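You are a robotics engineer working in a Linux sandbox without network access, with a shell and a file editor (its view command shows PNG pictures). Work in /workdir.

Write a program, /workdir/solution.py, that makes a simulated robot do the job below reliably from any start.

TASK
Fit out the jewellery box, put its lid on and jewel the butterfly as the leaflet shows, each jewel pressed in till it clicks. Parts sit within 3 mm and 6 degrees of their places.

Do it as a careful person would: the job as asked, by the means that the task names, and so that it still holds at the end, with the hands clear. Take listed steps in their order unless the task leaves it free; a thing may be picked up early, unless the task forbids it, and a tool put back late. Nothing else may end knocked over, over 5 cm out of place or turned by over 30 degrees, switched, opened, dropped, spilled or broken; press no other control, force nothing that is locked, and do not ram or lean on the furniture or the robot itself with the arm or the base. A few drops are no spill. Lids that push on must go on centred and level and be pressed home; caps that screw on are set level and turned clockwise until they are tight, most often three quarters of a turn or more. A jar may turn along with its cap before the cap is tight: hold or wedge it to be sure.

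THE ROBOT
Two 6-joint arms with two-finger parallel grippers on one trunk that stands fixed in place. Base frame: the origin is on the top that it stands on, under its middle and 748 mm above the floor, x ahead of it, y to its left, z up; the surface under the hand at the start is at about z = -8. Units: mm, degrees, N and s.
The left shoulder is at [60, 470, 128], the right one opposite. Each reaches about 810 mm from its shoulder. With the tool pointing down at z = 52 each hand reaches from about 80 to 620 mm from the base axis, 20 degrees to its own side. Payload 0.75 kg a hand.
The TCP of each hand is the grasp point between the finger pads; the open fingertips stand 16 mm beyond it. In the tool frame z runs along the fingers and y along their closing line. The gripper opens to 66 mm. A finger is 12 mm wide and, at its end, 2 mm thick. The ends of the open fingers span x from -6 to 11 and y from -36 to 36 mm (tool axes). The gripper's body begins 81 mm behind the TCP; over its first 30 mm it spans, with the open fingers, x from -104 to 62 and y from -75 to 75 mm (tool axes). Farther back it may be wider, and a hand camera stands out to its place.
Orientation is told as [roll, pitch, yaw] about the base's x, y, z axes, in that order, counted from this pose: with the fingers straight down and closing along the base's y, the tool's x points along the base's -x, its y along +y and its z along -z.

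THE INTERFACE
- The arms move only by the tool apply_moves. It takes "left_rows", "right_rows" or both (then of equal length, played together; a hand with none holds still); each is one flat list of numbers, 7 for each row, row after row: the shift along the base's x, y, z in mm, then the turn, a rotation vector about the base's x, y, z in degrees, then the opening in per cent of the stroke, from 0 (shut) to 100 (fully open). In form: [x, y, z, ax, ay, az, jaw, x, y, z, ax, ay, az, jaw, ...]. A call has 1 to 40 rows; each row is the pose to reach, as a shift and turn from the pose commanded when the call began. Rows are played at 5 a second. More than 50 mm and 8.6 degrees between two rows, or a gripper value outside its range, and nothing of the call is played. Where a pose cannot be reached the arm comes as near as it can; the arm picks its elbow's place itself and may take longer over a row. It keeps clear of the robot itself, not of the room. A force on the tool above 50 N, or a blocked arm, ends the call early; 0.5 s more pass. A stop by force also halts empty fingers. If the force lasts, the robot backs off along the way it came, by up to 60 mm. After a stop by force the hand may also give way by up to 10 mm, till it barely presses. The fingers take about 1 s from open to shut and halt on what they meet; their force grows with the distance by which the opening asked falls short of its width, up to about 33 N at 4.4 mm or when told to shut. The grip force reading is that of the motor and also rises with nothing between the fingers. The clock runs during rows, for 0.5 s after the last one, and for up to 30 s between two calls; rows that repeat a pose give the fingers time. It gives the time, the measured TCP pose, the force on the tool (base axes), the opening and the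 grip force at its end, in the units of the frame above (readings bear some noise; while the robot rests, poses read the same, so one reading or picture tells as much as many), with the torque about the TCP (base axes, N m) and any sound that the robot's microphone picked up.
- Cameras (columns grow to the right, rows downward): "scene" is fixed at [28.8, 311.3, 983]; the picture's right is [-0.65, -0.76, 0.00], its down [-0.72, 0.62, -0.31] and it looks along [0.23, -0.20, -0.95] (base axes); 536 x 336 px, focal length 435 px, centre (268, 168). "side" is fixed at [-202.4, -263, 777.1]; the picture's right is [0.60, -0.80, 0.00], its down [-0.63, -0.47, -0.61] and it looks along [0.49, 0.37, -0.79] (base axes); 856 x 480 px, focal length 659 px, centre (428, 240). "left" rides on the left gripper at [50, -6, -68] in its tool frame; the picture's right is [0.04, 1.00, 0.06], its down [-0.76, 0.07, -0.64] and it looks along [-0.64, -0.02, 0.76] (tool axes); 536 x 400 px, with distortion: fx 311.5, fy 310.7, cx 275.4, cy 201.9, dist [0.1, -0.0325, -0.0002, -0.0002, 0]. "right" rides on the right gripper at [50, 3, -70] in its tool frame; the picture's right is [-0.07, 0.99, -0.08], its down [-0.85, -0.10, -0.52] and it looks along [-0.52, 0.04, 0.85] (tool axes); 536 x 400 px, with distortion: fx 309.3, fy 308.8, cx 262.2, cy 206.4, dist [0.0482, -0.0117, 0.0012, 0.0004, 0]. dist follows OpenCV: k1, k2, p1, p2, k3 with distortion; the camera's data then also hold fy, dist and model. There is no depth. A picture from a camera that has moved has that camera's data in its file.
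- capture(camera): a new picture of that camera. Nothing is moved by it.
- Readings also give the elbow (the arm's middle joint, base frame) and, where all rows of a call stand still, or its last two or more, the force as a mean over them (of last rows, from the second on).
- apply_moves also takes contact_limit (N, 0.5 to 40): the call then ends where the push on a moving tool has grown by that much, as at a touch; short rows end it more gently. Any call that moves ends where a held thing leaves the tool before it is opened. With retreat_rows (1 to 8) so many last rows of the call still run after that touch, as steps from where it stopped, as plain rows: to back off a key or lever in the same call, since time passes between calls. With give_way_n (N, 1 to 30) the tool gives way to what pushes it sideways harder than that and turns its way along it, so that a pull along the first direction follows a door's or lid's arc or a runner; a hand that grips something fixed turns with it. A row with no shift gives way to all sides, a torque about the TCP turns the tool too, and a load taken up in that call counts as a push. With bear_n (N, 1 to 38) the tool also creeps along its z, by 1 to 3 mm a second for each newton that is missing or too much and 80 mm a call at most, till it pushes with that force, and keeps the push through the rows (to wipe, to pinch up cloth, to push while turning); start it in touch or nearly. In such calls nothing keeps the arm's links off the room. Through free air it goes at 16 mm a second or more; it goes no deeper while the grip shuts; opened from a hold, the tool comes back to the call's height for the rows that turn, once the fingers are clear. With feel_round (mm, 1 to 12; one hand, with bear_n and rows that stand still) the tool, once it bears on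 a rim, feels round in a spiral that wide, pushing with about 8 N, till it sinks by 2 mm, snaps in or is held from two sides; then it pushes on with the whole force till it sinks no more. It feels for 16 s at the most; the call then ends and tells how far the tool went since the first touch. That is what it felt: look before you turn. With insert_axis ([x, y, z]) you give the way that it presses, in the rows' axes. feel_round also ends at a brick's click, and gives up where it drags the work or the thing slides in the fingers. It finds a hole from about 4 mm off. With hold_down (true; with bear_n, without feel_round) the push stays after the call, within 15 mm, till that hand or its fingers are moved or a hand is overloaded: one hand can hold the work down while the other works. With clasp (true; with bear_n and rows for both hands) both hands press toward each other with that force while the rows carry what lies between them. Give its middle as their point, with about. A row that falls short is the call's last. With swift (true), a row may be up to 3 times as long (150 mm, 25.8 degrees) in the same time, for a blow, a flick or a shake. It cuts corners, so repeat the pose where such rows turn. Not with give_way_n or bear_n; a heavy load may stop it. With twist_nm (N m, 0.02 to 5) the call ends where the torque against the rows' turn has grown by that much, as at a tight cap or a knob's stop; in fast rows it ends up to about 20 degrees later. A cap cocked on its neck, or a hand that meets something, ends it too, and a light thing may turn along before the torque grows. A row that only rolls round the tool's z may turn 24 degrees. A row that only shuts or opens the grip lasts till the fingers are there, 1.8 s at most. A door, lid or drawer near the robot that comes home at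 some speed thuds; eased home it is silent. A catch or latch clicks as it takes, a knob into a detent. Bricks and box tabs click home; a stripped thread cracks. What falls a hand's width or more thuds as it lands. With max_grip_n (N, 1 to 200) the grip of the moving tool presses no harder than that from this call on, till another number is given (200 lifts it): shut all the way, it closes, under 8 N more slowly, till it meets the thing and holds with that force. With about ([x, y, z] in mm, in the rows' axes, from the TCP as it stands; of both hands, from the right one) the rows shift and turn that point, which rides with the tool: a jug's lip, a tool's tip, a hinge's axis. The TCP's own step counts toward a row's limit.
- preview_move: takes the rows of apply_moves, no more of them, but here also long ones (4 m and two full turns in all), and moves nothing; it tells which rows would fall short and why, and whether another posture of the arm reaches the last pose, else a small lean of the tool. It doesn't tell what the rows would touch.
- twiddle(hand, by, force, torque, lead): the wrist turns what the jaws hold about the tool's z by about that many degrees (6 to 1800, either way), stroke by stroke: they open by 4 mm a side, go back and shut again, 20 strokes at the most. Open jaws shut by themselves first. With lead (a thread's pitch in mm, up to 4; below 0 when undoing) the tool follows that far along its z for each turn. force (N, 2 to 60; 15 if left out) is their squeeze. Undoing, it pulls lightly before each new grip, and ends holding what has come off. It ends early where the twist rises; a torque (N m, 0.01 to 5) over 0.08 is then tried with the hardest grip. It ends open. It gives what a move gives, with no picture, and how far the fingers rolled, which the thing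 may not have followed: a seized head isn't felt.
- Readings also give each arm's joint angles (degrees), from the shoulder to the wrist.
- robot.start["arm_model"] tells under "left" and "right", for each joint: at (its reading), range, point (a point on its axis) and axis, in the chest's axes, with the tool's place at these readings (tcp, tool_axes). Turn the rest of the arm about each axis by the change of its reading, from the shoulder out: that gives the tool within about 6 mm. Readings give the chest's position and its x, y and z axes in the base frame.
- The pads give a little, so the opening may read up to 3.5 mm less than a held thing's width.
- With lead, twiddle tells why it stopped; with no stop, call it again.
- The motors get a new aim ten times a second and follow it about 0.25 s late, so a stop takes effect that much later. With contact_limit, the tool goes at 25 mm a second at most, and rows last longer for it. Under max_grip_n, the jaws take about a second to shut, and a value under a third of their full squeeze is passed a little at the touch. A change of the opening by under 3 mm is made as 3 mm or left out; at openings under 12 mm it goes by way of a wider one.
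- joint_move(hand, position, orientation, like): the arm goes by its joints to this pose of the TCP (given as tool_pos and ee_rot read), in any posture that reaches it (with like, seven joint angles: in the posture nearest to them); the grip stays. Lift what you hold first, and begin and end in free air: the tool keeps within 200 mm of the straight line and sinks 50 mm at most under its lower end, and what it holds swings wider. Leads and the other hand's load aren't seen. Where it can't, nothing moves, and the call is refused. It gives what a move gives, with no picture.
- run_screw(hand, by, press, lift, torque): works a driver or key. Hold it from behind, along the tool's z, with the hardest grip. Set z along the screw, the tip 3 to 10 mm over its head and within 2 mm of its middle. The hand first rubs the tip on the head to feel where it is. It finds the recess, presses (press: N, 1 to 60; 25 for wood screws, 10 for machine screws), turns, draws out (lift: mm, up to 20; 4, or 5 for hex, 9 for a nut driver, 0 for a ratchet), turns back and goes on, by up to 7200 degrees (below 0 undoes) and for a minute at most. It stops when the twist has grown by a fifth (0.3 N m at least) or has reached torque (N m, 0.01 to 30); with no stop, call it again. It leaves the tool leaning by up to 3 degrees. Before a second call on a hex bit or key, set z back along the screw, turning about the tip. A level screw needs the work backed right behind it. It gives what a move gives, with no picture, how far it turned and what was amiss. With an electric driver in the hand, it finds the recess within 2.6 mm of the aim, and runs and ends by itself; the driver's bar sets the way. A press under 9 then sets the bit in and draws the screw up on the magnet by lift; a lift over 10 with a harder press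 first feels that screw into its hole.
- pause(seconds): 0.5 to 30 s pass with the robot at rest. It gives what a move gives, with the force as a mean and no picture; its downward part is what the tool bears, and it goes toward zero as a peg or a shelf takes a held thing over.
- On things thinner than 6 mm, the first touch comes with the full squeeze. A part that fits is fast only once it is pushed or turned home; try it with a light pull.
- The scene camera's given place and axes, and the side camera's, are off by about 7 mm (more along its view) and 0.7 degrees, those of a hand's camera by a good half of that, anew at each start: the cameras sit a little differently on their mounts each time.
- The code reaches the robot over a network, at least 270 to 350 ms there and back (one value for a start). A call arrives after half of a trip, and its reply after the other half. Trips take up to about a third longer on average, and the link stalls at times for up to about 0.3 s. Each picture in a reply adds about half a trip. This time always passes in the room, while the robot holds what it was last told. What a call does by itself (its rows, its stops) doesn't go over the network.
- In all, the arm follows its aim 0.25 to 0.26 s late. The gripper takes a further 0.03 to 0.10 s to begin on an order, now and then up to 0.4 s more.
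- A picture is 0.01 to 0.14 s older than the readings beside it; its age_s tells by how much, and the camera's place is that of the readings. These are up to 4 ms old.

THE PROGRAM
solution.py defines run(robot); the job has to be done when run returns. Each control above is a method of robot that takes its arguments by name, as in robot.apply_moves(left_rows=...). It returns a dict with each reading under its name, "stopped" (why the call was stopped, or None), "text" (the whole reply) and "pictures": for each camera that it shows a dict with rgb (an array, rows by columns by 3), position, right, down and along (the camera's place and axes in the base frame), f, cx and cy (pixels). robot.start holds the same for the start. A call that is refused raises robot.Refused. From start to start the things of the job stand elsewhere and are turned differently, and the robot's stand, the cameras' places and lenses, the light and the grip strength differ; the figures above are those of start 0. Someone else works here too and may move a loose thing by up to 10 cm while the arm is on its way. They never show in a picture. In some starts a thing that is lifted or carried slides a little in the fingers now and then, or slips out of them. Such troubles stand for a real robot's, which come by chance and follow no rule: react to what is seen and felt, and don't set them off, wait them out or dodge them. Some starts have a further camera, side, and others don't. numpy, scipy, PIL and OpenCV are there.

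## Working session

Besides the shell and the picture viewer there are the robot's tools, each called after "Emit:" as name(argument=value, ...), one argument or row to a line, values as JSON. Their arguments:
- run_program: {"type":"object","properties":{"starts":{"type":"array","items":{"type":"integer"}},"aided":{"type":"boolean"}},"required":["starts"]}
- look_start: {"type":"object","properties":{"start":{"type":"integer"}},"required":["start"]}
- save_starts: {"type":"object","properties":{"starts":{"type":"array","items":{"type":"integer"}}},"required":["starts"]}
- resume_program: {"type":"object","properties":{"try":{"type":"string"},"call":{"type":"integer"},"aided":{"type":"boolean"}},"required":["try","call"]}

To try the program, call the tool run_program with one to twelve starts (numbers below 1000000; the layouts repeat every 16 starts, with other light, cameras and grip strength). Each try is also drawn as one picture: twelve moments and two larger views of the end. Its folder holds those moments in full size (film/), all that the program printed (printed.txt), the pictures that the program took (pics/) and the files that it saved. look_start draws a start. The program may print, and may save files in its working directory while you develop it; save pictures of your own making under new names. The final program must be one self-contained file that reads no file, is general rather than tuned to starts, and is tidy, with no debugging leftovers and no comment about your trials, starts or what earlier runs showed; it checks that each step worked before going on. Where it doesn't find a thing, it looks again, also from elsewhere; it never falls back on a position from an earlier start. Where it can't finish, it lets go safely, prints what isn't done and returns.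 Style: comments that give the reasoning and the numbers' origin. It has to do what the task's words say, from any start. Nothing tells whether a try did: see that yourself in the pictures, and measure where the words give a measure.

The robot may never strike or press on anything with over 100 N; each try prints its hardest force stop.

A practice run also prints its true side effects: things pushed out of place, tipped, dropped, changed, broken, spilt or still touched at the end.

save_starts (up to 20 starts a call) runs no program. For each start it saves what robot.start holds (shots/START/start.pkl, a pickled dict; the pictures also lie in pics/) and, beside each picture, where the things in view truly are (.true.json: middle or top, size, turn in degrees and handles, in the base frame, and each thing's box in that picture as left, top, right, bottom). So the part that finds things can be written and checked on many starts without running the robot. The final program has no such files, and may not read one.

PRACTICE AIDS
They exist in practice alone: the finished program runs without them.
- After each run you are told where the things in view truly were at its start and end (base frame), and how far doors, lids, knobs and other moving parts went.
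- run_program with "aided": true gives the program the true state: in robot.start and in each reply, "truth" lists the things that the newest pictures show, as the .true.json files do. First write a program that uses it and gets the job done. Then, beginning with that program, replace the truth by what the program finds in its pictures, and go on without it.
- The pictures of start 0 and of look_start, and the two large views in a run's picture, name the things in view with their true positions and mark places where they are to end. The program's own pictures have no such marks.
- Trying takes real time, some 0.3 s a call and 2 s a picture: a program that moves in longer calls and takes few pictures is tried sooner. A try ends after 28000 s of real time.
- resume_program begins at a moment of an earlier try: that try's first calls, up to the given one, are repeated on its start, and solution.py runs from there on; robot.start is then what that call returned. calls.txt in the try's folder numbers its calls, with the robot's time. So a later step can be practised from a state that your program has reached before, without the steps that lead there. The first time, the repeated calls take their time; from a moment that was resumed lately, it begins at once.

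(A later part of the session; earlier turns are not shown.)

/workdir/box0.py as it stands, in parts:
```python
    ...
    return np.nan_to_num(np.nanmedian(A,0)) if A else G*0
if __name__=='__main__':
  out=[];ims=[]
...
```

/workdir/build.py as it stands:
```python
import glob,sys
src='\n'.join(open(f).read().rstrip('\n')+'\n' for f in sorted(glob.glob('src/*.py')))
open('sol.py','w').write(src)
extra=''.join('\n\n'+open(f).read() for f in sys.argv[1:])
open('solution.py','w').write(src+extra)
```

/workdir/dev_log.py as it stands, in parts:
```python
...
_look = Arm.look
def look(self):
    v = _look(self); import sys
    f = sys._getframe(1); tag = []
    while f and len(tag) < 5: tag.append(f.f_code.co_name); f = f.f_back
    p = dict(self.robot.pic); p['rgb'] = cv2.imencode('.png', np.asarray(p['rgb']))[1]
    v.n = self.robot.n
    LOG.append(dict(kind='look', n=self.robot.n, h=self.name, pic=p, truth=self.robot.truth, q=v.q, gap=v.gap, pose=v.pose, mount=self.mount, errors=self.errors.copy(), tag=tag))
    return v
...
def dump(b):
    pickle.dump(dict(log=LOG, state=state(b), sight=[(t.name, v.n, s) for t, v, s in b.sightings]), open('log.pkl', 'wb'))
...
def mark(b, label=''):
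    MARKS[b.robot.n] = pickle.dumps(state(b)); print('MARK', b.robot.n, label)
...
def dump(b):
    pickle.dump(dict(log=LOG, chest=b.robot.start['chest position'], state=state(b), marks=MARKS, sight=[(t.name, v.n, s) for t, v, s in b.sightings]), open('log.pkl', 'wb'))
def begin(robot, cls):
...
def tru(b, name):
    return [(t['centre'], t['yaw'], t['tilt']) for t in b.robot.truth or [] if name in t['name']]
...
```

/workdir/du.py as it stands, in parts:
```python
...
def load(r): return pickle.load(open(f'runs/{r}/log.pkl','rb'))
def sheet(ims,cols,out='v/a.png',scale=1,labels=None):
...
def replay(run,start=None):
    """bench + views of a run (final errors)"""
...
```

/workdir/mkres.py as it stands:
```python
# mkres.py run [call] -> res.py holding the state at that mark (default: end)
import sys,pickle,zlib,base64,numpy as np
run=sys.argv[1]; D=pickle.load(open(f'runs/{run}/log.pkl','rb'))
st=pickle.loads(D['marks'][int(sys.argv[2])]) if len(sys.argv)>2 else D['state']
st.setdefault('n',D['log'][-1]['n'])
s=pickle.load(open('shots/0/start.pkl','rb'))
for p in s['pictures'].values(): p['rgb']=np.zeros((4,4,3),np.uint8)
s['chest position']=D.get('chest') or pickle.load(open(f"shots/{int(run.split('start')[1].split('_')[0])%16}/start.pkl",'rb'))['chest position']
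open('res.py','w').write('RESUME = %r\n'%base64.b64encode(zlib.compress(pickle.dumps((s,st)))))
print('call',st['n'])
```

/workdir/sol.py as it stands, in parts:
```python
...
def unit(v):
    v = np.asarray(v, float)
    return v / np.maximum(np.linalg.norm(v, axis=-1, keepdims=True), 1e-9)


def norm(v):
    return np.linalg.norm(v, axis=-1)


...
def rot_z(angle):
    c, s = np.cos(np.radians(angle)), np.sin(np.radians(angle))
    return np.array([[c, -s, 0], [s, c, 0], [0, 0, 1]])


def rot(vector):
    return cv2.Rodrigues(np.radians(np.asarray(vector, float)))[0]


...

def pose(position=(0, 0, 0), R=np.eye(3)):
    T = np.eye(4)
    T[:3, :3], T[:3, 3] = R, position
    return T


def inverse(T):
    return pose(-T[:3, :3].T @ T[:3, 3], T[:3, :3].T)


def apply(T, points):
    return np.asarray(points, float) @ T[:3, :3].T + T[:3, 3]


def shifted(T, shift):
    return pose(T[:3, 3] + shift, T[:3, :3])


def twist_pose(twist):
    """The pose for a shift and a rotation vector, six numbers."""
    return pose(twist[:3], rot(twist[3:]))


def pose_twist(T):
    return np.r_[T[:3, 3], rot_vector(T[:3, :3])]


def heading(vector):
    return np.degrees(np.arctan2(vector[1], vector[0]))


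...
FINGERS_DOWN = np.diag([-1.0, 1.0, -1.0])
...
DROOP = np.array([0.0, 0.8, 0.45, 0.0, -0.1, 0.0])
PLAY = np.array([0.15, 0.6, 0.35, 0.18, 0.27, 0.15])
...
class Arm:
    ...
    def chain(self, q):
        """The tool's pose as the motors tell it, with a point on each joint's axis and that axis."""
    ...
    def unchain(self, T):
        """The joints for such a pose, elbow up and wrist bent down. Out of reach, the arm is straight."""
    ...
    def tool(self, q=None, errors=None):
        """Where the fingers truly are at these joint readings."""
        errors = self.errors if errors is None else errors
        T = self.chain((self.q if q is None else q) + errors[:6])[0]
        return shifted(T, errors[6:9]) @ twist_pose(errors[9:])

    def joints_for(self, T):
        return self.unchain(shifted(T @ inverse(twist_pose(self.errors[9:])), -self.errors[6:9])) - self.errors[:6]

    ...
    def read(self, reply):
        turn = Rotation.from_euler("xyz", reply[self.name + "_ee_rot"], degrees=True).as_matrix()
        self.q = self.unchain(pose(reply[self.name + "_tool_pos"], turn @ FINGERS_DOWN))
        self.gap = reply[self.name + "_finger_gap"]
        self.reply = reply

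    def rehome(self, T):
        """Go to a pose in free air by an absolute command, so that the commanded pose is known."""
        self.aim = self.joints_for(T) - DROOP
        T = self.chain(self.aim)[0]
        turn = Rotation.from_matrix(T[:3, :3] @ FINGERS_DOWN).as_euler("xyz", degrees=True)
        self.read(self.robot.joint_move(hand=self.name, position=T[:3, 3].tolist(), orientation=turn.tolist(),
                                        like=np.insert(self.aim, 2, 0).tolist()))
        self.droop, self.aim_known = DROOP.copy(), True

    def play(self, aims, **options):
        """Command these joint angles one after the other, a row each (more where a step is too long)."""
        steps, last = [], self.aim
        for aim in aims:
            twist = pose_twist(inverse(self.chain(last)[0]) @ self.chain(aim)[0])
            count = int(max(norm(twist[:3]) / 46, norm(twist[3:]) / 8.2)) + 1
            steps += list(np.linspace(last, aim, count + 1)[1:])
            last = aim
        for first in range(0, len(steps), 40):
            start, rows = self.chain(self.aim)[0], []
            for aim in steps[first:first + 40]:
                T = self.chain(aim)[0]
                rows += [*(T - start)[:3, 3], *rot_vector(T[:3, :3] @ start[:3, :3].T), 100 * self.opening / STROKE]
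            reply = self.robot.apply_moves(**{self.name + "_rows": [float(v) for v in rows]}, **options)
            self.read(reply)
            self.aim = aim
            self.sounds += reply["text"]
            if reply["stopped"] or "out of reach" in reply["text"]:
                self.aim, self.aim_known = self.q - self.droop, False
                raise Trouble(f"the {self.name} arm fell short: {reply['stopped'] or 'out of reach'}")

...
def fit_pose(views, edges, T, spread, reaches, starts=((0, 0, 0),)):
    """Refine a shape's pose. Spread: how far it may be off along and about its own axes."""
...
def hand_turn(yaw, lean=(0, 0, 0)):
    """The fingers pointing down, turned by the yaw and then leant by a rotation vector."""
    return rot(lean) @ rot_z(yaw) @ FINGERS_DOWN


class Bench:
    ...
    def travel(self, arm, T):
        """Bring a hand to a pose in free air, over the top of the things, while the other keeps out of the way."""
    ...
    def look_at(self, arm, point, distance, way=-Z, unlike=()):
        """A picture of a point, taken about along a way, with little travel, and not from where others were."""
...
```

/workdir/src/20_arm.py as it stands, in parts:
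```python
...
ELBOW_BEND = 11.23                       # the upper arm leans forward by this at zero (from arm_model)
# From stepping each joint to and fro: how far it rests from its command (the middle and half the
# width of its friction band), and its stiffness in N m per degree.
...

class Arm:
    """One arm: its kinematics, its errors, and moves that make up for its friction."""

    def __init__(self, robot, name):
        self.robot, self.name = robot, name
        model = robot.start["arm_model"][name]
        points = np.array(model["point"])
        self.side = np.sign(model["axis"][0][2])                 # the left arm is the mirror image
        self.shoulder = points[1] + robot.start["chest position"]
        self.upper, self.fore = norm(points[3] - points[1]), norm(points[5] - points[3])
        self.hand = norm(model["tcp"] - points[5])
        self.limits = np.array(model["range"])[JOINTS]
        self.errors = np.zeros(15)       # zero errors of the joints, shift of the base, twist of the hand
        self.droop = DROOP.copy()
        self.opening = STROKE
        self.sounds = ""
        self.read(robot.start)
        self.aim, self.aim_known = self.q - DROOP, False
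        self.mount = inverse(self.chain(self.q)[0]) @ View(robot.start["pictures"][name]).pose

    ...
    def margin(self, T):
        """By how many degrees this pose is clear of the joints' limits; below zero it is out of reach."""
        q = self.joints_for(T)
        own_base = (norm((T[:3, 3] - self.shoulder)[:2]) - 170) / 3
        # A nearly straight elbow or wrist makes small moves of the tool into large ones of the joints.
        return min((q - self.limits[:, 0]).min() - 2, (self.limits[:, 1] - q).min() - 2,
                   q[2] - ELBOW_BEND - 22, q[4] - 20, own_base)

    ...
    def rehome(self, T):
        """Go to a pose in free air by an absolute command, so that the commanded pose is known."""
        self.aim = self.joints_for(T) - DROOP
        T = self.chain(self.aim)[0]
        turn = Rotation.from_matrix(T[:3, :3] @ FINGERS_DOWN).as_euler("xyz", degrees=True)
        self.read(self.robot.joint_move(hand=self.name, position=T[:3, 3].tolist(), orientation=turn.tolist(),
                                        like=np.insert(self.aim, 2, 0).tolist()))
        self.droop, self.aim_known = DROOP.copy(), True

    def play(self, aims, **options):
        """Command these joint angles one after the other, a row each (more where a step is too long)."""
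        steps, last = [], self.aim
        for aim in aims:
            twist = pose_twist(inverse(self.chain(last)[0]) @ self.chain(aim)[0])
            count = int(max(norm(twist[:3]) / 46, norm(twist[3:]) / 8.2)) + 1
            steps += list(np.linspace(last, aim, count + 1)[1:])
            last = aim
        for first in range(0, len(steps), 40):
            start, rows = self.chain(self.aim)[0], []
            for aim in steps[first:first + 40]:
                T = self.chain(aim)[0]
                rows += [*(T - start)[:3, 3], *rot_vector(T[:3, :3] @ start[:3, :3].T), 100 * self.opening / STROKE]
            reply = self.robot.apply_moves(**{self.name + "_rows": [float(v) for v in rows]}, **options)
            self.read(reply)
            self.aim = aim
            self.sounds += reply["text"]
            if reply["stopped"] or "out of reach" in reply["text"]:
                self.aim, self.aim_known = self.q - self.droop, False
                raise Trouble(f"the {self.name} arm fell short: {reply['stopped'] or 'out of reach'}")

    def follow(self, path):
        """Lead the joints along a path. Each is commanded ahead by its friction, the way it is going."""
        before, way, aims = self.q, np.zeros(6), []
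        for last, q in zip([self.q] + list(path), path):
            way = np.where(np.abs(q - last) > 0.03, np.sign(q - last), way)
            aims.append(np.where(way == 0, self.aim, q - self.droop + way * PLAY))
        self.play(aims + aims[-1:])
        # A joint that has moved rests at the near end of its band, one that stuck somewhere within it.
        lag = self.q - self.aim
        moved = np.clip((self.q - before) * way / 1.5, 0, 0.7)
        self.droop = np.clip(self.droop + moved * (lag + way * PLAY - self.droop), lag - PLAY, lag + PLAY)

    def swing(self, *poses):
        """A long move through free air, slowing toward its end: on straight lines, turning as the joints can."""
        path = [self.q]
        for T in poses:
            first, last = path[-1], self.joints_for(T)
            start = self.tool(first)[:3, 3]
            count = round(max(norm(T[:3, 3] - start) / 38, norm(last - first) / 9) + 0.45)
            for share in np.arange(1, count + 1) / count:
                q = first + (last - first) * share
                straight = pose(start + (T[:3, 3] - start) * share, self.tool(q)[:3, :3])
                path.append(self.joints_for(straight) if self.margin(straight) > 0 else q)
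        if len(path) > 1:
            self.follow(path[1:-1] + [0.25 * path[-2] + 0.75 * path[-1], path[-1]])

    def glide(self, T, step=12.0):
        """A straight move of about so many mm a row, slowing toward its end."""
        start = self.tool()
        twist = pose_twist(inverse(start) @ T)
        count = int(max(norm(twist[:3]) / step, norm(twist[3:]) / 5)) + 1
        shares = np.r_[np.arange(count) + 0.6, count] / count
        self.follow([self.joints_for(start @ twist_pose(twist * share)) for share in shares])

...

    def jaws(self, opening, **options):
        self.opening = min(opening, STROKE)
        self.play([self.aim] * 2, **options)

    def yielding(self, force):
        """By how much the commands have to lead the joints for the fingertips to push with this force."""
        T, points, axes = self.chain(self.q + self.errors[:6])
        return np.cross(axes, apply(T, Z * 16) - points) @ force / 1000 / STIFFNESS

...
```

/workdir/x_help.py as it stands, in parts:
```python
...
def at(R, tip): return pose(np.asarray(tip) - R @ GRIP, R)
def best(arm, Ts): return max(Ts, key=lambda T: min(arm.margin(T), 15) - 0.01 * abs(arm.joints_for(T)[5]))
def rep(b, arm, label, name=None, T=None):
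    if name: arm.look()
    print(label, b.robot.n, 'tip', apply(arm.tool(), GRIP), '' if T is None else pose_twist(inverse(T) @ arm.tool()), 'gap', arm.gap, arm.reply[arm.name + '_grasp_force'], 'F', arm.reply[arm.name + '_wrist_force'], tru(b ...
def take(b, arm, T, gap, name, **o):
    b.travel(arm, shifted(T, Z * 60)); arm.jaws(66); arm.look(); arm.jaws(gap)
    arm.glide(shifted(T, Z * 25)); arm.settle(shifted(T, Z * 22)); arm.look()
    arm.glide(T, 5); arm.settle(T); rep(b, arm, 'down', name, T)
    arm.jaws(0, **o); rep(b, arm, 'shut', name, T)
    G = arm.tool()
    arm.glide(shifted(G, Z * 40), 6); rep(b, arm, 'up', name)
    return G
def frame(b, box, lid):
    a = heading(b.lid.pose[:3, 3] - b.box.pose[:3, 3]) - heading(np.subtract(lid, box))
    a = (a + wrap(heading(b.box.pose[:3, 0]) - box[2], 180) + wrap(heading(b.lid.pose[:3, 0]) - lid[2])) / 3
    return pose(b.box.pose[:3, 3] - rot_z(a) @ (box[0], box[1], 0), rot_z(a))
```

```bash
cd /workdir && export OMP_NUM_THREADS=1 && head -17 runs/010_start4/printed.txt | cut -c1-210; python3 -c "
from du import *; from sol import *
b,V,D=replay('010_start4')
vs=list(V.values()); print([v.n for v in vs])
vs=[vs[i] for i in (0,1,2,3,4,5,7,10,12,13,16,18,23,25,-1)]
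sheet([v.rgb for v in vs],5,scale=0.7,labels=[v.n for v in vs])
"
```

```text
[-4.52 -1.37 -5.55  0.    0.   -0.5 ]
down 68 tip [306.79  45.46  23.6 ] [ 0.54 -0.1  -0.16 -0.01 -0.03 -0.08] gap 16.5 0.1 F [-7.7, 12.3, -0.8] [([311.0, 49.0, 19.0], 91.0, 0)] 
shut 70 tip [307.44  45.99  23.49] [ 1.04  0.5  -0.04 -0.2   0.08  0.02] gap 2.6 33.0 F [-7.2, 13.0, -0.4] [([311.0, 49.0, 19.0], 91.0, 0)] 
up 72 tip [307.37  46.3   61.31]  gap 2.6 32.4 F [1.7, -2.8, -6.8] [([311.0, 49.0, 57.0], 91.0, 0)] 
over 79 tip [269.05 314.5   67.3 ] [  0.17   0.2  -45.85  -0.12   0.09  -0.19] gap 2.6 33.3 F [2.2, -1.7, -5.4] [([270.0, 317.0, 63.0], 178.0, 0)] 
in 81 tip [269.14 313.71  56.6 ] [  0.05  -0.6  -35.15  -0.14   0.07   0.06] gap 2.6 33.1 F [1.6, -0.8, 5.4] [([270.0, 316.0, 52.0], 177.0, 0)] 
in 83 tip [268.74 314.55  49.3 ] [  0.53   0.24 -27.85  -0.07  -0.05   0.12] gap 2.6 32.9 F [1.4, -1.2, 4.8] [([270.0, 317.0, 44.0], 177.0, 0)] 
in 85 tip [268.99 314.79  40.73] [  0.24   0.51 -19.28   0.02   0.13   0.18] gap 2.6 33.1 F [0.4, -0.5, 6.7] [([270.0, 317.0, 36.0], 177.0, 0)] 
in 87 tip [268.86 314.74  31.86] [  0.35   0.48 -10.4    0.1    0.2    0.14] gap 2.6 33.5 F [2.4, -1.2, 5.6] [([270.0, 317.0, 27.0], 177.0, 0)] 
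in 89 tip [269.21 314.75  23.12] [ 0.09  0.48 -1.68 -0.05 -0.1  -0.21] gap 2.6 33.3 F [2.1, -0.9, 5.7] [([270.0, 317.0, 18.0], 177.0, 0)] 
open 91 tip [268.98 315.26  23.13] [ 0.32  0.96 -1.68 -0.14  0.01 -0.3 ] gap 13.9 0.0 F [-3.7, 3.0, -0.3] [([270.0, 318.0, 17.0], 177.0, 0)] 
off 93 tip [267.33 313.75  91.19] [  1.82  -0.62 -69.74  -0.06   0.23  -0.17] gap 13.9 0.0 F [0.7, 0.1, -7.2] [([270.0, 318.0, 17.0], 177.0, 0)] 
MARK 93 long
down 115 tip [337.81  99.8   23.68] [-0.85  1.55 -0.24 -0.45 -0.12  0.02] gap 16.2 0.1 F [5.6, -8.7, -3.5] [([340.0, 91.0, 19.0], 91.0, 0), ([370.0, 92.0, 19.0], 91.0, 0)] 
shut 117 tip [337.69  99.69  23.69] [-0.96  1.45 -0.25 -0.35 -0.12  0.02] gap 2.6 33.5 F [4.9, -7.4, 0.4] [([341.0, 91.0, 19.0], 91.0, 0), ([370.0, 92.0, 19.0], 91.0, 0)] 
up 119 tip [336.48 100.93  60.89]  gap 2.6 32.9 F [0.3, -0.9, -7.6] [([340.0, 93.0, 56.0], 91.0, 0), ([370.0, 92.0, 19.0], 91.0, 0)] 
over 123 tip [240.76 329.58  66.07] [ -0.26  -0.07 -44.63  -0.23  -0.06   0.42] gap 2.6 33.3 F [0.9, -0.7, 4.9] [([241.0, 320.0, 62.0], 87.0, 0), ([370.0, 92.0, 19.0], 91.0, 0)] 
[55, 58, 68, 70, 72, 79, 81, 83, 85, 87, 89, 91, 93, 96, 105, 115, 117, 119, 123, 125, 127, 129, 131, 133, 135, 137, 140, 151, 153, 155, 157, 168, 170, 172, 174, 176, 178, 180, 182]
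```

View /workdir/v/a.png

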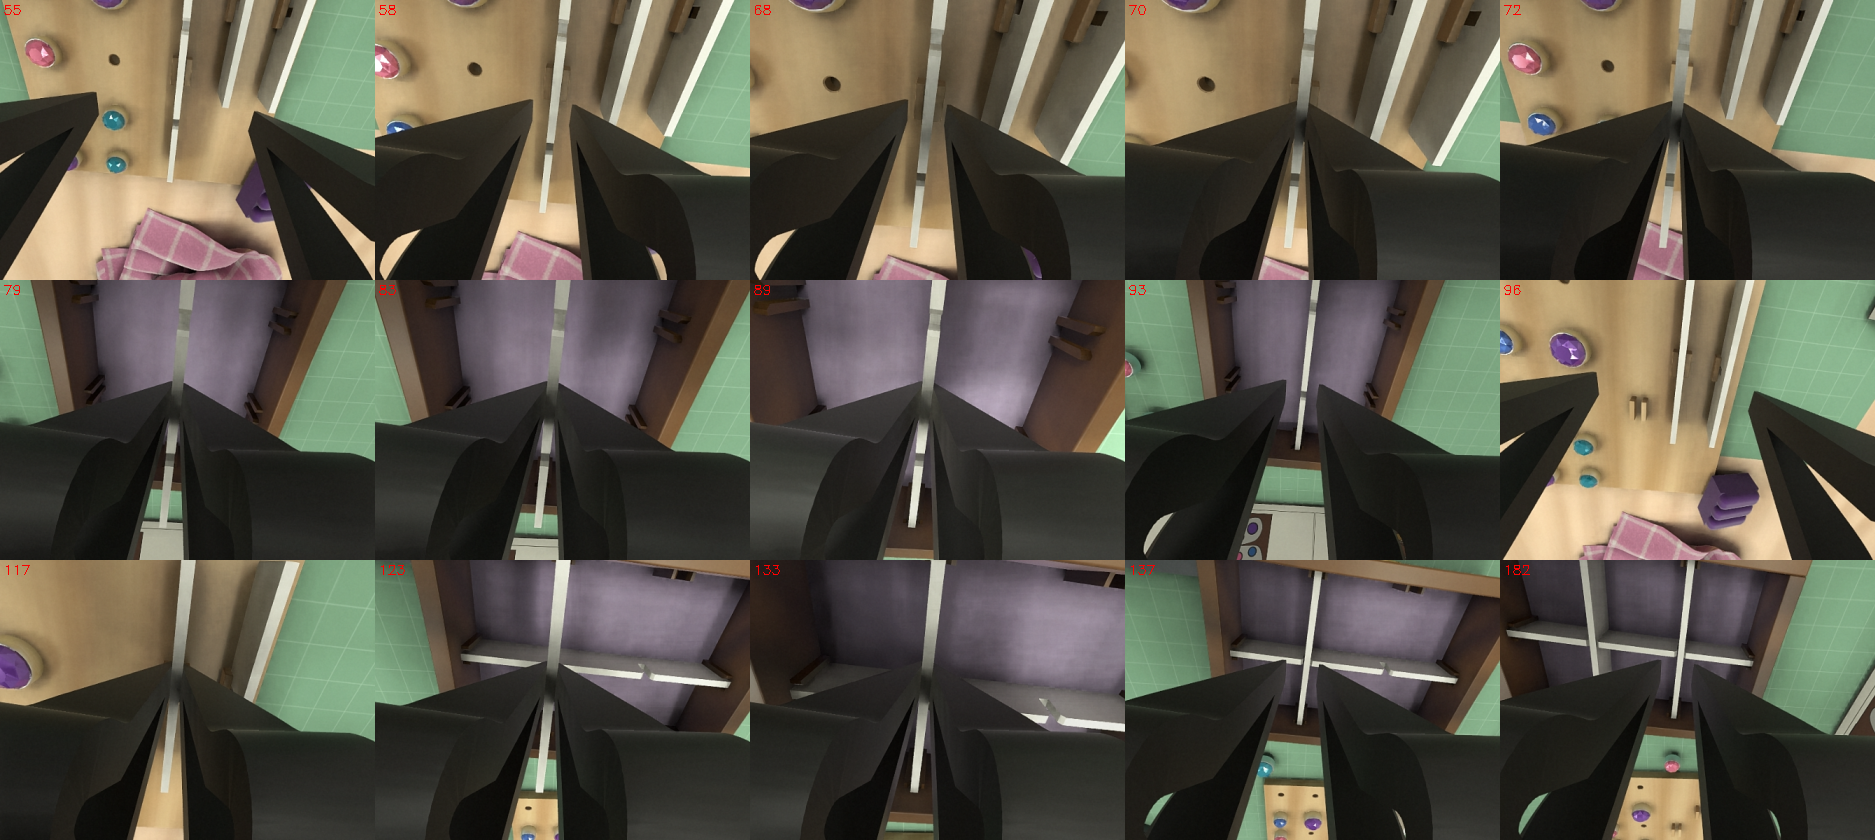

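```bash
cd /workdir && export OMP_NUM_THREADS=1 && cat > fr0.py <<'EOF'
from du import *; from sol import *
def calls(runs):
    out=[]; cmd={}; q={}
    for run in runs:
        b,V,D=replay(run)
        for l in D['log']:
            if l['kind']=='look': continue
            a=l['args']; r=l['r']
            if l['kind']=='joint_move':
                h=a['hand']; arm=getattr(b,h); cmd[h]=pose(a['position'],Rotation.from_euler('xyz',a['orientation'],degrees=True).as_matrix()@FINGERS_DOWN); arm.read(r); q[h]=arm.q; continue
            if l['kind']!='apply_moves': continue
            h='left' if 'left_rows' in a else 'right'; arm=getattr(b,h); rows=np.reshape(a[h+'_rows'],(-1,7))
            Ts=[cmd[h]]+[pose(cmd[h][:3,3]+x[:3],rot(x[3:6])@cmd[h][:3,:3]) for x in rows]; cmd[h]=Ts[-1]
            arm.read(r); out.append(dict(run=run,n=l['n'],h=h,arm=arm,aims=np.array([arm.unchain(T) for T in Ts]),q0=q[h],q=arm.q,r=r)); q[h]=arm.q
    return out
if __name__=='__main__':
  C=calls(['009_start4','010_start4'])
  for c in C:
    if 54<=c['n']<=72 or 97<=c['n']<=137: print(c['n'],len(c['aims'])-1,'daim',c['aims'][-1]-c['aims'][0],'dq',c['q']-c['q0'],'lag',c['q']-c['aims'][-1])
EOF
python3 fr0.py | tr -s ' '
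```

```text
54 2 daim [0. 0. 0. 0. 0. 0.] dq [0. 0. 0. 0. 0. 0.] lag [ 0.15 0.37 -0.09 -0.3 0.19 -0.13]
56 2 daim [0. 0. 0. 0. 0. 0.] dq [0.01 0.27 0.06 0.27 0.04 0.06] lag [ 0.16 0.64 -0.03 -0.03 0.24 -0.07]
57 5 daim [ 0.4 1.23 3.83 -0.38 -5.6 0.42] dq [ 0.11 1.03 3.63 -0.16 -5.51 0.28] lag [-0.13 0.44 -0.23 0.19 0.33 -0.21]
59 7 daim [ 0. 1.47 2.23 -0. -3.83 0. ] dq [ 0.03 1.49 2.27 -0.08 -3.67 0.16] lag [-0.1 0.47 -0.19 0.11 0.49 -0.06]
60 2 daim [-0. -1.29 -0.73 -0.14 -0.16 -0.21] dq [ 0.05 0.09 -0.03 -0.24 -0.51 -0.06] lag [-0.05 1.85 0.51 0.01 0.13 0.1 ]
61 2 daim [-0.28 -0.22 0. 0.39 0.66 0. ] dq [ 0.03 -0.14 0.07 0.19 0.17 -0.05] lag [ 0.25 1.92 0.58 -0.19 -0.36 0.05]
62 2 daim [-0.08 -0.08 -0.08 0. 0.18 0.29] dq [-0.11 -0.16 -0.19 0.05 0.26 -0.04] lag [ 0.22 1.84 0.47 -0.14 -0.28 -0.28]
63 2 daim [ 0.3 1.21 0.71 -0.36 -0.55 0.08] dq [ 0.01 -0.05 0.58 -0.1 -0.35 0.16] lag [-0.07 0.58 0.33 0.12 -0.08 -0.2 ]
64 2 daim [-0. 0.13 -0.88 0.36 0.6 -0.31] dq [-0. -0.06 -0.09 0.05 0.29 -0.03] lag [-0.07 0.39 1.12 -0.2 -0.39 0.08]
65 2 daim [ 0. 0. 0. 0.06 -1.01 0. ] dq [ 0.04 0.04 -0.07 0.1 -0.59 0.01] lag [-0.04 0.42 1.05 -0.16 0.03 0.09]
66 2 daim [ 0. -0. 0. -0.46 0.67 0. ] dq [-0. 0.02 -0.03 -0.14 0.05 0.05] lag [-0.04 0.44 1.02 0.15 -0.58 0.14]
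67 2 daim [ 0. 0. 0. 0. 0.17 -0. ] dq [-0.03 0.01 -0.08 0.05 0.43 -0.06] lag [-0.07 0.45 0.94 0.2 -0.33 0.08]
69 2 daim [0. 0. 0. 0. 0. 0.] dq [ 0. -0.02 0.06 -0.24 -0.05 -0.01] lag [-0.07 0.43 1. -0.04 -0.37 0.07]
71 9 daim [ 0. -3.74 -3.68 0. 6.29 0. ] dq [-0.01 -2.12 -3.92 0.01 6.58 -0.12] lag [-0.08 2.05 0.76 -0.02 -0.08 -0.05]
97 2 daim [0. 0. 0. 0. 0. 0.] dq [ 0.03 -0.05 0.09 -0.09 -0.09 0.05] lag [-0.11 0.53 -0.28 -0.09 0.28 0.26]
98 5 daim [-0.36 1.74 3.84 -0. -5.67 0. ] dq [-0.05 1.49 4.11 0.06 -5.79 -0.51] lag [ 0.21 0.28 -0.01 -0.03 0.17 -0.26]
99 2 daim [-0.08 0.25 -0. -0.29 -0.33 0.48] dq [-0.01 0.35 0.03 -0.24 -0.02 0.88] lag [0.27 0.38 0.01 0.02 0.48 0.15]
100 2 daim [ 0. -0. 0. -0.14 -0.29 0. ] dq [-0.06 0.1 -0.02 0.06 -0.52 -0.07] lag [ 0.21 0.48 -0.01 0.21 0.25 0.08]
101 2 daim [ 0. -1.22 -0. 0.43 0.65 -0.54] dq [-0.02 0.04 -0.05 0.21 0.25 -0.6 ] lag [ 0.2 1.74 -0.06 -0.01 -0.16 0.01]
102 2 daim [-0. -0.24 0.1 -0.38 0. 0.41] dq [ 0.03 -0.09 -0.01 -0.27 0.3 0.42] lag [ 0.22 1.89 -0.17 0.1 0.14 0.02]
103 2 daim [ 0. 0. 0. 0.34 -0.44 0. ] dq [ 0.03 -0.26 0.44 0.06 -0.61 0.22] lag [ 0.25 1.62 0.27 -0.18 -0.03 0.24]
104 2 daim [ 0. 0. 0. -0.39 -0.4 0. ] dq [ 0. 0.02 -0.03 -0.09 -0.05 -0.06] lag [0.25 1.65 0.24 0.12 0.33 0.18]
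106 7 daim [ 0. 2.76 1.8 0.46 -3.04 -0.36] dq [-0.08 1.28 1.83 0.05 -3.42 -0.1 ] lag [ 0.17 0.17 0.27 -0.3 -0.05 0.44]
107 2 daim [ 0.23 0.52 -1.01 0.11 0.81 -0.2 ] dq [ 0.04 0.59 -0.19 0.24 0.34 -0.46] lag [-0.02 0.23 1.09 -0.17 -0.52 0.18]
108 2 daim [ 0. -1.23 -0.25 -0.38 0.04 0.38] dq [-0.01 -0.01 -0.35 0. 0.36 -0.02] lag [-0.02 1.45 0.99 0.22 -0.21 -0.22]
109 2 daim [-0. 0. 0. -0.14 -0.49 0. ] dq [-0. 0.06 -0.47 -0.36 0.19 0.04] lag [-0.02 1.51 0.52 0. 0.47 -0.18]
110 2 daim [ 0. -0.12 0.72 0.42 -0.5 0.28] dq [-0.01 -0.06 0.3 0.15 -0.98 0.25] lag [-0.03 1.57 0.1 -0.27 -0.01 -0.21]
111 2 daim [ 0. -0.05 0.27 0.08 0.85 0. ] dq [-0.03 0.04 0.32 0.18 0.48 0.39] lag [-0.06 1.66 0.15 -0.16 -0.38 0.18]
112 2 daim [ 0.03 -0.1 -0.71 -0.37 0. -0.4 ] dq [ 0.03 -0.03 -0.36 -0.03 0.59 -0.47] lag [-0.06 1.73 0.5 0.18 0.21 0.11]
113 2 daim [ 0. 0. 0. -0.07 -0.15 0. ] dq [-0. 0.01 -0.05 -0. 0.04 -0.1 ] lag [-0.06 1.74 0.45 0.26 0.4 0.01]
114 2 daim [ 0. -0.08 0.77 -0.08 -0.64 0.32] dq [ 0.04 -0.03 0.23 -0.4 -0.92 0.32] lag [-0.03 1.78 -0.09 -0.07 0.13 0.01]
116 2 daim [0. 0. 0. 0. 0. 0.] dq [-0.02 0.04 -0.07 0.09 0.08 -0.06] lag [-0.05 1.82 -0.15 0.02 0.21 -0.05]
118 9 daim [ 0. -2.88 -4.13 0. 6.8 0. ] dq [ 0.03 -2.75 -3.08 0.02 6.27 0.03] lag [-0.02 1.96 0.9 0.05 -0.32 -0.02]
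120 14 daim [-15.21 -43.08 50.34 0.52 -6.08 -18.96] dq [-15.16 -44.94 49.32 0.38 -5.48 -18.76] lag [ 0.04 0.09 -0.12 -0.09 0.29 0.18]
121 5 daim [ 0.44 2.94 3.08 -0.39 -5.1 0. ] dq [ 0.52 3.21 2.93 -0.41 -5.03 0.15] lag [ 0.12 0.36 -0.27 -0.12 0.35 0.33]
122 2 daim [-0.41 0.16 0.5 0.44 -0.77 -0.13] dq [-0.18 -0.02 0.67 0.21 -1.07 -0.37] lag [ 0.34 0.18 -0.1 -0.35 0.05 0.1 ]
124 5 daim [-0.14 1.19 0.95 0.09 -1.91 0.36] dq [-0.09 1.11 1.03 0.46 -2.08 0.42] lag [ 0.39 0.1 -0.02 0.02 -0.11 0.16]
126 5 daim [-0. 1.12 0.76 -0.47 -1.74 -0.35] dq [ 0.08 1.08 0.73 -0.29 -1.77 -0.33] lag [ 0.47 0.06 -0.05 0.2 -0.15 0.18]
128 5 daim [-0.13 1.15 0.82 -0. -1.86 0.34] dq [-0.09 1.11 0.83 0.16 -2.06 -0.04] lag [ 0.5 0.02 -0.04 0.36 -0.34 -0.2 ]
130 6 daim [-0. 1.51 0.97 -0.24 -2.3 0.2 ] dq [ 0.08 1.57 0.59 -0.19 -1.82 0.23] lag [ 0.58 0.08 -0.42 0.41 0.13 -0.17]
132 6 daim [ 0. 1.21 1.11 -0. -2.4 0. ] dq [-0.03 1.27 0.98 -0.03 -2.4 -0.06] lag [ 0.56 0.14 -0.55 0.38 0.14 -0.22]
134 2 daim [0. 0. 0. 0. 0. 0.] dq [ 0.03 0.01 0.02 -0.11 0.04 0.1 ] lag [ 0.58 0.15 -0.53 0.28 0.17 -0.13]
136 8 daim [-0. -9.85 -8.15 0. 16.7 -0. ] dq [-0.82 -9.29 -6.42 -0.09 16.09 -0.38] lag [-0.24 0.71 1.19 0.19 -0.44 -0.51]
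```

```bash
cd /workdir && export OMP_NUM_THREADS=1 && cat > fr1.py <<'EOF'
from fr0 import *
def levers(arm,q):
    T,P,A=arm.chain(q); A=np.array(A)
    # moments per unit weight at elbow, wrist, tool about each joint
    return np.array([[np.cross(p-P[j],-Z)@A[j]/1000 for j in range(6)] for p in (P[2],P[3],T[:3,3])])
for runs,h in((['009_start4','010_start4'],'left'),(['009_start0'],'left'),(['009_start0'],'right')):
  C=[c for c in calls(runs) if c['h']==h and not 124<=c['n']<=136]
  for j in range(6):
    R=[];y=[]
    for c in C:
        A=c['aims'][:,j]
        if len(A)<5: continue
        d=np.diff(A)[:-1][-3:]
        if abs(d.sum())<(1.6 if j in(1,2) else 0.8) or len(set(np.sign(d)))>1 or abs(c['q'][j]-c['q0'][j])<0.5: continue
        L=levers(c['arm'],c['q']); s=np.sign(d[-1]); g={0:0,1:L[1,1],2:L[1,2],3:L[2,3],4:L[2,4],5:0}[j]
        R.append([1,g,-s,-s*abs(g)]); y.append(c['q'][j]-A[-1])
    R=np.array(R);y=np.array(y); x=np.linalg.lstsq(R,y,rcond=None)[0]
    print(runs[0],h,j,len(y),'droop',x[:2],'play',x[2:],'rms',(R@x-y).std().round(2),'g',R[:,1].min().round(2),R[:,1].max().round(2))
EOF
python3 fr1.py | tr -s ' '
```

```text
009_start4 left 0 15 droop [0.05 0. ] play [0.2 0. ] rms 0.13 g 0.0 0.0
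009_start4 left 1 19 droop [0.35 0.68] play [0.24 0.53] rms 0.14 g 0.11 0.5
009_start4 left 2 26 droop [0.15 1.25] play [0.41 0.56] rms 0.19 g 0.26 0.3
009_start4 left 3 15 droop [0.01 4.42] play [ 0.08 -1.7 ] rms 0.14 g -0.09 0.09
009_start4 left 4 39 droop [-0.02 -0.59] play [0.28 1.48] rms 0.17 g -0.09 0.09
009_start4 left 5 19 droop [0.02 0. ] play [0.16 0. ] rms 0.24 g 0.0 0.0
009_start0 left 0 18 droop [0.01 0. ] play [0.04 0. ] rms 0.15 g 0.0 0.0
009_start0 left 1 15 droop [-0.53 3.8 ] play [-0.05 1.96] rms 0.21 g 0.18 0.52
009_start0 left 2 16 droop [-9.5 33.29] play [-4.5 16.31] rms 0.19 g 0.28 0.3
009_start0 left 3 13 droop [-0.05 0.7 ] play [0.22 0.7 ] rms 0.11 g -0.09 0.09
009_start0 left 4 15 droop [0.23 3.62] play [ 0.34 -3.59] rms 0.23 g -0.05 0.09
009_start0 left 5 17 droop [0.09 0. ] play [0.19 0. ] rms 0.19 g 0.0 0.0
009_start0 right 0 9 droop [-0.02 0. ] play [0.2 0. ] rms 0.07 g 0.0 0.0
009_start0 right 1 10 droop [-0.49 3.37] play [-0.06 1.83] rms 0.26 g 0.25 0.54
009_start0 right 2 11 droop [ 48.14 -159.48] play [-21.78 74.21] rms 0.33 g 0.29 0.3
009_start0 right 3 7 droop [0.08 4.27] play [-0.11 4.27] rms 0.09 g -0.06 0.05
009_start0 right 4 9 droop [-0.57 8.74] play [ 0.64 -7.9 ] rms 0.13 g 0.0 0.08
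009_start0 right 5 10 droop [-0.05 0. ] play [0.08 0. ] rms 0.11 g 0.0 0.0
```

```bash
cd /workdir && cat > x2.py <<'EOF'
def run(robot):
    b, _ = begin(robot, Bench); arm = b.left; rng = np.random.default_rng(0); out = []
    try:
        for p in ((300, 300, 110), (300, 60, 110)):
            T = pose(p, hand_turn(0)); arm.rehome(T); q0 = arm.joints_for(T)
            up = (arm.joints_for(shifted(T, Z * 10)) - q0) / 10; up[[0, 3, 5]] = (0.12, 0.2, 0.2)
            for name, prof in dict(A=(5, 9, 9, 6, 3, 0, 0), B=(5, 7.5, 7.5, 6, 4.5, 3, 1.5, 0, 0), C=(6, 10, 10, 5, 0, 0), E=(8, 14, 14, 9, 5, 2, .5, 0, 0), D=None).items():
                for k in range(7):
                    q = arm.joints_for(shifted(T, rng.uniform(-1, 1, 3)))
                    if prof: arm.play([q - DROOP + up * s + np.sign(up) * PLAY * (1 if i < 2 else -1) for i, s in enumerate(prof)])
                    else: arm.play([q - DROOP + np.sign(up) * PLAY * s for s in (3.5, -3.1, 2.7, -2.3, 2, -1.7, 1.4, -1.1, .8, 0, 0)])
                    r = [q, arm.q]
                    if k % 2: arm.play([arm.aim]); r.append(arm.q)
                    out.append((p, name, r))
    except Exception: traceback.print_exc(file=__import__('sys').stdout)
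    pickle.dump(out, open('hop.pkl', 'wb'))
    tip = lambda q: apply(arm.tool(q), Z * 16)
    for p in ((300, 300, 110), (300, 60, 110)):
        R = rot_z(heading(p - arm.shoulder))
        for name in 'ABCED':
            O = [o[2] for o in out if o[:2] == (p, name)]
            e = np.array([tip(r[1]) - tip(r[0]) for r in O]) @ R; d = np.array([tip(r[2]) - tip(r[1]) for r in O if len(r) > 2]) @ R
            print(name, e.mean(0), e.std(0), np.std([r[1] - r[0] for r in O], 0), 'drift', np.abs(d).max(0), file=open('hop.txt', 'a'))
EOF
python3 build.py dev_log.py x2.py
```

```text
(no output)
```

Emit:
run_program(
  starts=[3,4],
  aided=true,
)

```text
start 3: the program ran to its end; ended at 216 s after 102 calls; force stops 0; side effects: none; picture: runs/011_start3/film.png
truly, at the start (base frame, mm): walnut jewellery box middle [291.0, 21.0, 19.0], turned -154.0 degrees; butterfly lid middle [212.0, 249.0, 12.0], turned -12.0 degrees; long divider middle [323.0, -256.0, 19.0], turned 95.0 degrees; short divider middle [349.0, -212.0, 19.0], turned 95.0 degrees; short divider middle [378.0, -209.0, 19.0], turned 95.0 degrees; purple ring pad middle [377.0, -304.0, 21.0], turned 97.0 degrees; large teal jewel middle [229.0, -129.0, 4.0], turned 102.0 degrees; large teal jewel middle [277.0, -261.0, 9.0], turned -87.0 degrees; small pink jewel middle [231.0, -223.0, 9.0], turned 17.0 degrees; small pink jewel middle [239.0, -306.0, 9.0], turned 93.0 degrees; small blue jewel middle [269.0, -177.0, 9.0], turned 46.0 degrees; small blue jewel middle [285.0, -344.0, 9.0], turned 178.0 degrees; large purple jewel middle [243.0, -348.0, 9.0], turned 152.0 degrees; large purple jewel middle [273.0, -219.0, 9.0], turned 146.0 degrees; small teal jewel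 middle [281.0, -302.0, 9.0], turned 3.0 degrees; small teal jewel middle [235.0, -264.0, 9.0], turned 104.0 degrees
truly, at the end (base frame, mm): walnut jewellery box middle [291.0, 21.0, 19.0], turned -154.0 degrees; butterfly lid middle [212.0, 249.0, 12.0], turned -12.0 degrees; long divider middle [323.0, -256.0, 19.0], turned 95.0 degrees; short divider middle [349.0, -212.0, 19.0], turned 95.0 degrees; short divider middle [378.0, -209.0, 19.0], turned 95.0 degrees; purple ring pad middle [377.0, -304.0, 21.0], turned 97.0 degrees; large teal jewel middle [229.0, -129.0, 4.0], turned 102.0 degrees; large teal jewel middle [277.0, -261.0, 9.0], turned -87.0 degrees; small pink jewel middle [231.0, -223.0, 9.0], turned 17.0 degrees; small pink jewel middle [239.0, -306.0, 9.0], turned 93.0 degrees; small blue jewel middle [269.0, -177.0, 9.0], turned 46.0 degrees; small blue jewel middle [285.0, -344.0, 9.0], turned 178.0 degrees; large purple jewel middle [243.0, -348.0, 9.0], turned 152.0 degrees; large purple jewel middle [273.0, -219.0, 9.0], turned 146.0 degrees; small teal jewel middle [281.0, -302.0, 9.0], turned 3.0 degrees; small teal jewel middle [235.0, -264.0, 9.0], turned 104.0 degrees

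start 4: the program crashed; ended at 106 s after 52 calls; force stops 0; side effects: none; picture: runs/011_start4/film.png
truly, at the start (base frame, mm): walnut jewellery box middle [271.0, 318.0, 18.0], turned 177.0 degrees; butterfly lid middle [224.0, 609.0, 12.0], turned 105.0 degrees; long divider middle [311.0, 49.0, 19.0], turned 91.0 degrees; short divider middle [340.0, 91.0, 19.0], turned 91.0 degrees; short divider middle [370.0, 92.0, 19.0], turned 91.0 degrees; purple ring pad middle [407.0, -46.0, 15.0], turned -8.0 degrees; large teal jewel middle [202.0, 181.0, 4.0], turned 103.0 degrees; large teal jewel middle [354.0, 182.0, 4.0], turned -94.0 degrees; small pink jewel middle [223.0, 48.0, 8.0], turned -60.0 degrees; small pink jewel middle [298.0, 177.0, 3.0], turned -121.0 degrees; small blue jewel middle [222.0, 90.0, 8.0], turned -28.0 degrees; small blue jewel middle [224.0, 6.0, 8.0], turned 80.0 degrees; large purple jewel middle [224.0, -36.0, 9.0], turned -120.0 degrees; large purple jewel middle [264.0, 90.0, 9.0], turned -134.0 degrees; small teal jewel middle [266.0, -36.0, 8.0], turned 27.0 degrees; small teal jewel middle [266.0, 6.0, 8.0], turned -106.0 degrees
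truly, at the end (base frame, mm): walnut jewellery box middle [271.0, 318.0, 18.0], turned 177.0 degrees; butterfly lid middle [224.0, 609.0, 12.0], turned 105.0 degrees; long divider middle [311.0, 49.0, 19.0], turned 91.0 degrees; short divider middle [340.0, 91.0, 19.0], turned 91.0 degrees; short divider middle [370.0, 92.0, 19.0], turned 91.0 degrees; purple ring pad middle [407.0, -46.0, 15.0], turned -8.0 degrees; large teal jewel middle [202.0, 181.0, 4.0], turned 103.0 degrees; large teal jewel middle [354.0, 182.0, 4.0], turned -94.0 degrees; small pink jewel middle [223.0, 48.0, 8.0], turned -60.0 degrees; small pink jewel middle [298.0, 177.0, 3.0], turned -121.0 degrees; small blue jewel middle [222.0, 90.0, 8.0], turned -28.0 degrees; small blue jewel middle [224.0, 6.0, 8.0], turned 80.0 degrees; large purple jewel middle [224.0, -36.0, 9.0], turned -120.0 degrees; large purple jewel middle [264.0, 90.0, 9.0], turned -134.0 degrees; small teal jewel middle [266.0, -36.0, 8.0], turned 27.0 degrees; small teal jewel middle [266.0, 6.0, 8.0], turned -106.0 degrees
Traceback (most recent call last):
  File "solution.py", line 876, in run
    T = pose(p, hand_turn(0)); arm.rehome(T); q0 = arm.joints_for(T)
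                               ~~~~~~~~~~^^^
  File "solution.py", line 180, in rehome
    self.read(self.robot.joint_move(hand=self.name, position=T[:3, 3].tolist(), orientation=turn.tolist(),
              ~~~~~~~~~~~~~~~~~~~~~^^^^^^^^^^^^^^^^^^^^^^^^^^^^^^^^^^^^^^^^^^^^^^^^^^^^^^^^^^^^^^^^^^^^^^^
  File "solution.py", line 828, in g
    r = f(**a); s.n += 1
Refused: it found no way there; nothing moved
Traceback (most recent call last):
  File "solution.py", line 893, in run
    e = np.array([tip(r[1]) - tip(r[0]) for r in O]) @ R; d = np.array([tip(r[2]) - tip(r[1]) for r in O if len(r) > 2]) @ R
        ~~~~~~~~~~~~~~~~~~~~~~~~~~~~~~~~~~~~~~~~~~~~~^~~
ValueError: matmul: Input operand 1 has a mismatch in its core dimension 0, with gufunc signature (n?,k),(k,m?)->(n?,m?) (size 3 is different from 0)
```

```bash
cd /workdir && cat runs/011_start*/hop.txt
```

```text
A [0.91 0.62 0.91] [0.29 1.11 0.45] [0.24 0.13 0.12 0.12 0.16 0.23] drift [0.1  0.07 0.4 ]
B [ 0.57 -0.02  0.89] [0.43 0.48 0.39] [0.13 0.08 0.08 0.1  0.11 0.12] drift [0.08 0.22 0.3 ]
C [0.57 0.18 1.28] [0.76 0.82 0.55] [0.19 0.13 0.14 0.11 0.18 0.19] drift [0.06 0.08 0.1 ]
E [ 0.64 -0.16  0.86] [0.33 0.62 0.73] [0.14 0.06 0.11 0.14 0.18 0.18] drift [0. 0. 0.]
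D [-0.08 -0.07  1.27] [0.9  0.66 0.66] [0.12 0.19 0.18 0.07 0.07 0.14] drift [0. 0. 0.]
A [ 0.68  0.56 -1.85] [0.46 0.48 1.05] [0.08 0.1  0.12 0.12 0.18 0.1 ] drift [0.11 0.29 0.1 ]
B [ 0.2   0.3  -1.78] [0.78 0.52 0.85] [0.06 0.11 0.25 0.13 0.16 0.11] drift [0.  0.  0.4]
C [ 0.55  1.25 -1.06] [1.02 0.86 0.81] [0.12 0.23 0.33 0.08 0.13 0.18] drift [0.32 0.09 0.2 ]
E [ 0.62  0.35 -0.68] [0.52 0.71 0.6 ] [0.08 0.11 0.26 0.09 0.21 0.19] drift [0. 0. 0.]
D [-0.91  0.18 -3.97] [1.21 1.05 1.24] [0.15 0.21 0.3  0.09 0.13 0.14] drift [0.14 0.04 0.  ]
A [0.61 0.39 0.51] [0.31 0.32 0.43] [0.06 0.08 0.13 0.05 0.14 0.12] drift [0.08 0.06 0.2 ]
B [ 0.6  -0.04  0.93] [0.46 0.42 0.37] [0.14 0.12 0.16 0.1  0.14 0.2 ] drift [0.03 0.1  0.4 ]
C [ 0.49 -0.14  0.66] [0.55 0.38 0.54] [0.12 0.12 0.21 0.09 0.23 0.16] drift [0. 0. 0.]
E [0.42 0.09 1.13] [0.54 0.33 0.63] [0.11 0.09 0.1  0.16 0.09 0.17] drift [0. 0. 0.]
D [-0.27 -0.31  1.03] [0.9  0.53 0.47] [0.12 0.14 0.19 0.11 0.1  0.18] drift [0.   0.56 0.  ]
```

```bash
cd /workdir && python3 - <<'EOF'
s=open('src/20_arm.py').read()
a=s.index("# From stepping each"); b=s.index("class Arm:")
s=s[:a]+'''# From stepping each joint to and fro: its stiffness in N m per degree, and how far friction holds it off its
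# command when it bears no load. The arm sags as if this weight (N) hung on its fingertips.
STIFFNESS = np.array([1.5, 3.2, 3.8, 1.5, 1.5, 0.2])
PLAY = np.array([0.15, 0.1, 0.15, 0.15, 0.27, 0.15])
WEIGHT = 7.0
TIP = np.array([2.0, 0.0, 16.0])         # between the very ends of the fingers (tool frame)


'''+s[b:]
s=s.replace("        self.droop = DROOP.copy()\n        self.opening","        self.learnt = np.zeros((2, 6))   # further lag of each joint going up and going down\n        self.opening")
s=s.replace("self.q - DROOP, False","self.command(self.q, 0), False").replace("self.q - self.droop, False","self.command(self.q, 0), False")
s=s.replace("self.aim = self.joints_for(T) - DROOP","self.aim = self.command(self.joints_for(T), 0)").replace("self.droop, self.aim_known = DROOP.copy(), True","self.aim_known = True")
a=s.index("    def follow"); b=s.index("    def swing")
s=s[:a]+'''    def command(self, q, way):
        """What to command for the joints to come to these angles, each going its way (+1, -1, or 0 if unknown)."""
        sag = self.yielding(-WEIGHT * Z, q)
        return q - sag + way * (PLAY + 0.6 * np.abs(sag)) - np.abs(way) * np.where(way > 0, *self.learnt)

    def follow(self, path, learn=True):
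        """Lead the joints along a path. In free air, what each then falls short by is made up for next time."""
        anchor, way, aims = self.q, np.zeros(6), [self.aim]
        for q in path:
            going = (np.abs(q - anchor) > 0.1) | ((q - anchor) * way > 0)
            way, anchor = np.where(going, np.sign(q - anchor), way), np.where(going, q, anchor)
            aims.append(np.where(going, self.command(q, way), aims[-1]))
        self.play(aims[1:] + aims[-1:])
        if learn:
            self.learnt += 0.35 * np.clip(self.q - path[-1], -0.4, 0.4) * [way > 0, way < 0]
            self.learnt = self.learnt.clip(-0.6, 0.6)

'''+s[b:]
a=s.index("    def glide"); b=s.index("    def jaws")
s=s[:a]+'''    def glide(self, T, step=12.0, learn=True):
        """A straight move of up to so many mm a row. It ends slowly, since the joints overshoot a quick stop."""
        start = self.tool()
        twist = pose_twist(inverse(start) @ T)
        length, left = max(norm(twist[:3]), 2 * norm(twist[3:]), 0.1), [0.0]
        while left[-1] < length:
            left.append(left[-1] + min(step, 1.4 + 0.3 * left[-1]))
        self.follow([self.joints_for(start @ twist_pose(twist * (1 - rest / length))) for rest in left[-2::-1]], learn)

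    def settle(self, T, within=0.7):
        """Get onto a pose. Tiny steps only make the joints stick and slip, so each try is a new, steady run-up."""
        goal = self.joints_for(T)
        for _ in range(6):
            miss = apply(T, TIP) - apply(self.tool(), TIP)
            twisted = abs(pose_twist(inverse(self.tool()) @ T)[5]) > 0.7 * within
            if norm(miss * (1, 1, 0.4)) < within and not twisted:
                return
            aside = abs(np.cross(unit(T[:3, 3] - self.shoulder), miss)[2]) > 0.6 * within
            run_up = self.joints_for(shifted(T, Z * 7)) - goal + np.array([0.8, 0, 0, -1.4, 0, 0]) * aside
            run_up[5] += 1.4 * (aside or twisted)
            self.follow([goal + run_up * share for share in (0.6, 1, 1, 0.8, 0.6, 0.4, 0.2, 0)])

'''+s[b:]
a=s.index("    def yielding"); b=s.index("    def look")
s=s[:a]+'''    def yielding(self, force, q):
        """How far the joints give way to a force on the fingertips."""
        T, points, axes = self.chain(q + self.errors[:6])
        return np.cross(axes, apply(T, TIP) - points) @ force / 1000 / STIFFNESS

'''+s[b:]
open('src/20_arm.py','w').write(s)
EOF
python3 build.py; python3 -c "
from du import *; from sol import *
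b,V,D=replay('010_start4')
for a in b.arms:
  q=a.joints_for(pose((300,100*-a.side,50),hand_turn(0))); print([apply(a.tool(q+e),TIP)-apply(a.tool(q),TIP) for e in np.eye(6)[[0,3]]])
"
cat > x3.py <<'EOF'
def run(robot):
    b, _ = begin(robot, Bench); arm = b.left
    try:
        W = frame(b, (271, 318, 177), (224, 609, 105))
        B = b.box.pose @ pose(R=rot_z(180)); P = b.lid.pose
        for w in ((1, 0, -1), (0, 1, -1), (-.5, -1, -1)):
            b.look_at(arm, P[:3, 3] + Z * 10, 150, unit(P[:3, :3] @ w))
        T = best(arm, [P @ at(hand_turn(y), (0, 0, 4)) for y in (90, -90)])
        G = take(b, arm, T, 34, 'lid')
        D = B @ pose((0, 0, 61)) @ inverse(P) @ T; print(arm.margin(D))
        b.travel(arm, shifted(D, Z * 50)); arm.glide(shifted(D, Z * 14)); arm.settle(shifted(D, Z * 14)); rep(b, arm, 'over', 'lid', D)
        for z in (8, 4, 1, -2):
            arm.glide(shifted(D, Z * z), 2, False); rep(b, arm, 'in', 'lid', D)
        base = arm.aim; y = arm.yielding(-Z, arm.q)
        for F in (4, 8, 12, 16, 22, 28, 35, 0):
            arm.play([arm.aim * .5 + .5 * (base + y * F), base + y * F, base + y * F]); rep(b, arm, 'F%d' % F, 'lid', D); print('    lag', arm.q - arm.aim, tru(b, 'box'))
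        arm.jaws(34); rep(b, arm, 'open', 'lid', D)
        arm.glide(shifted(D, Z * 70)); arm.jaws(66); rep(b, arm, 'off', 'lid', D)
        b.lid.pose = B @ pose((0, 0, 61))
        vs = [b.look_at(arm, b.lid.pose[:3, 3], 200)]; vs.append(b.look_at(arm, b.lid.pose[:3, 3], 200, unlike=vs))
        f = fit_pose(vs, lid_edges, b.lid.pose, (5, 5, 5, 2, 2, 2), (10, 6, 3, 2, 2)); print(f.values, f.share); b.lid.pose = f.pose
        for w in ((0, 1, -.8), (0, -1, -.8)): b.look_at(arm, B[:3, 3] + Z * 40, 200, unit(B[:3, :3] @ w))
        mark(b)
    except Exception: traceback.print_exc(file=__import__('sys').stdout)
    dump(b)
EOF
python3 mkres.py 010_start4; python3 build.py dev_log.py res.py x_help.py x3.py
```

```text
[array([-6.49, -4.1 ,  0.  ]), array([-2.81, -1.88,  0.07])]
[array([-6.5,  4.1,  0. ]), array([-2.83,  1.87,  0.05])]
call 182
```

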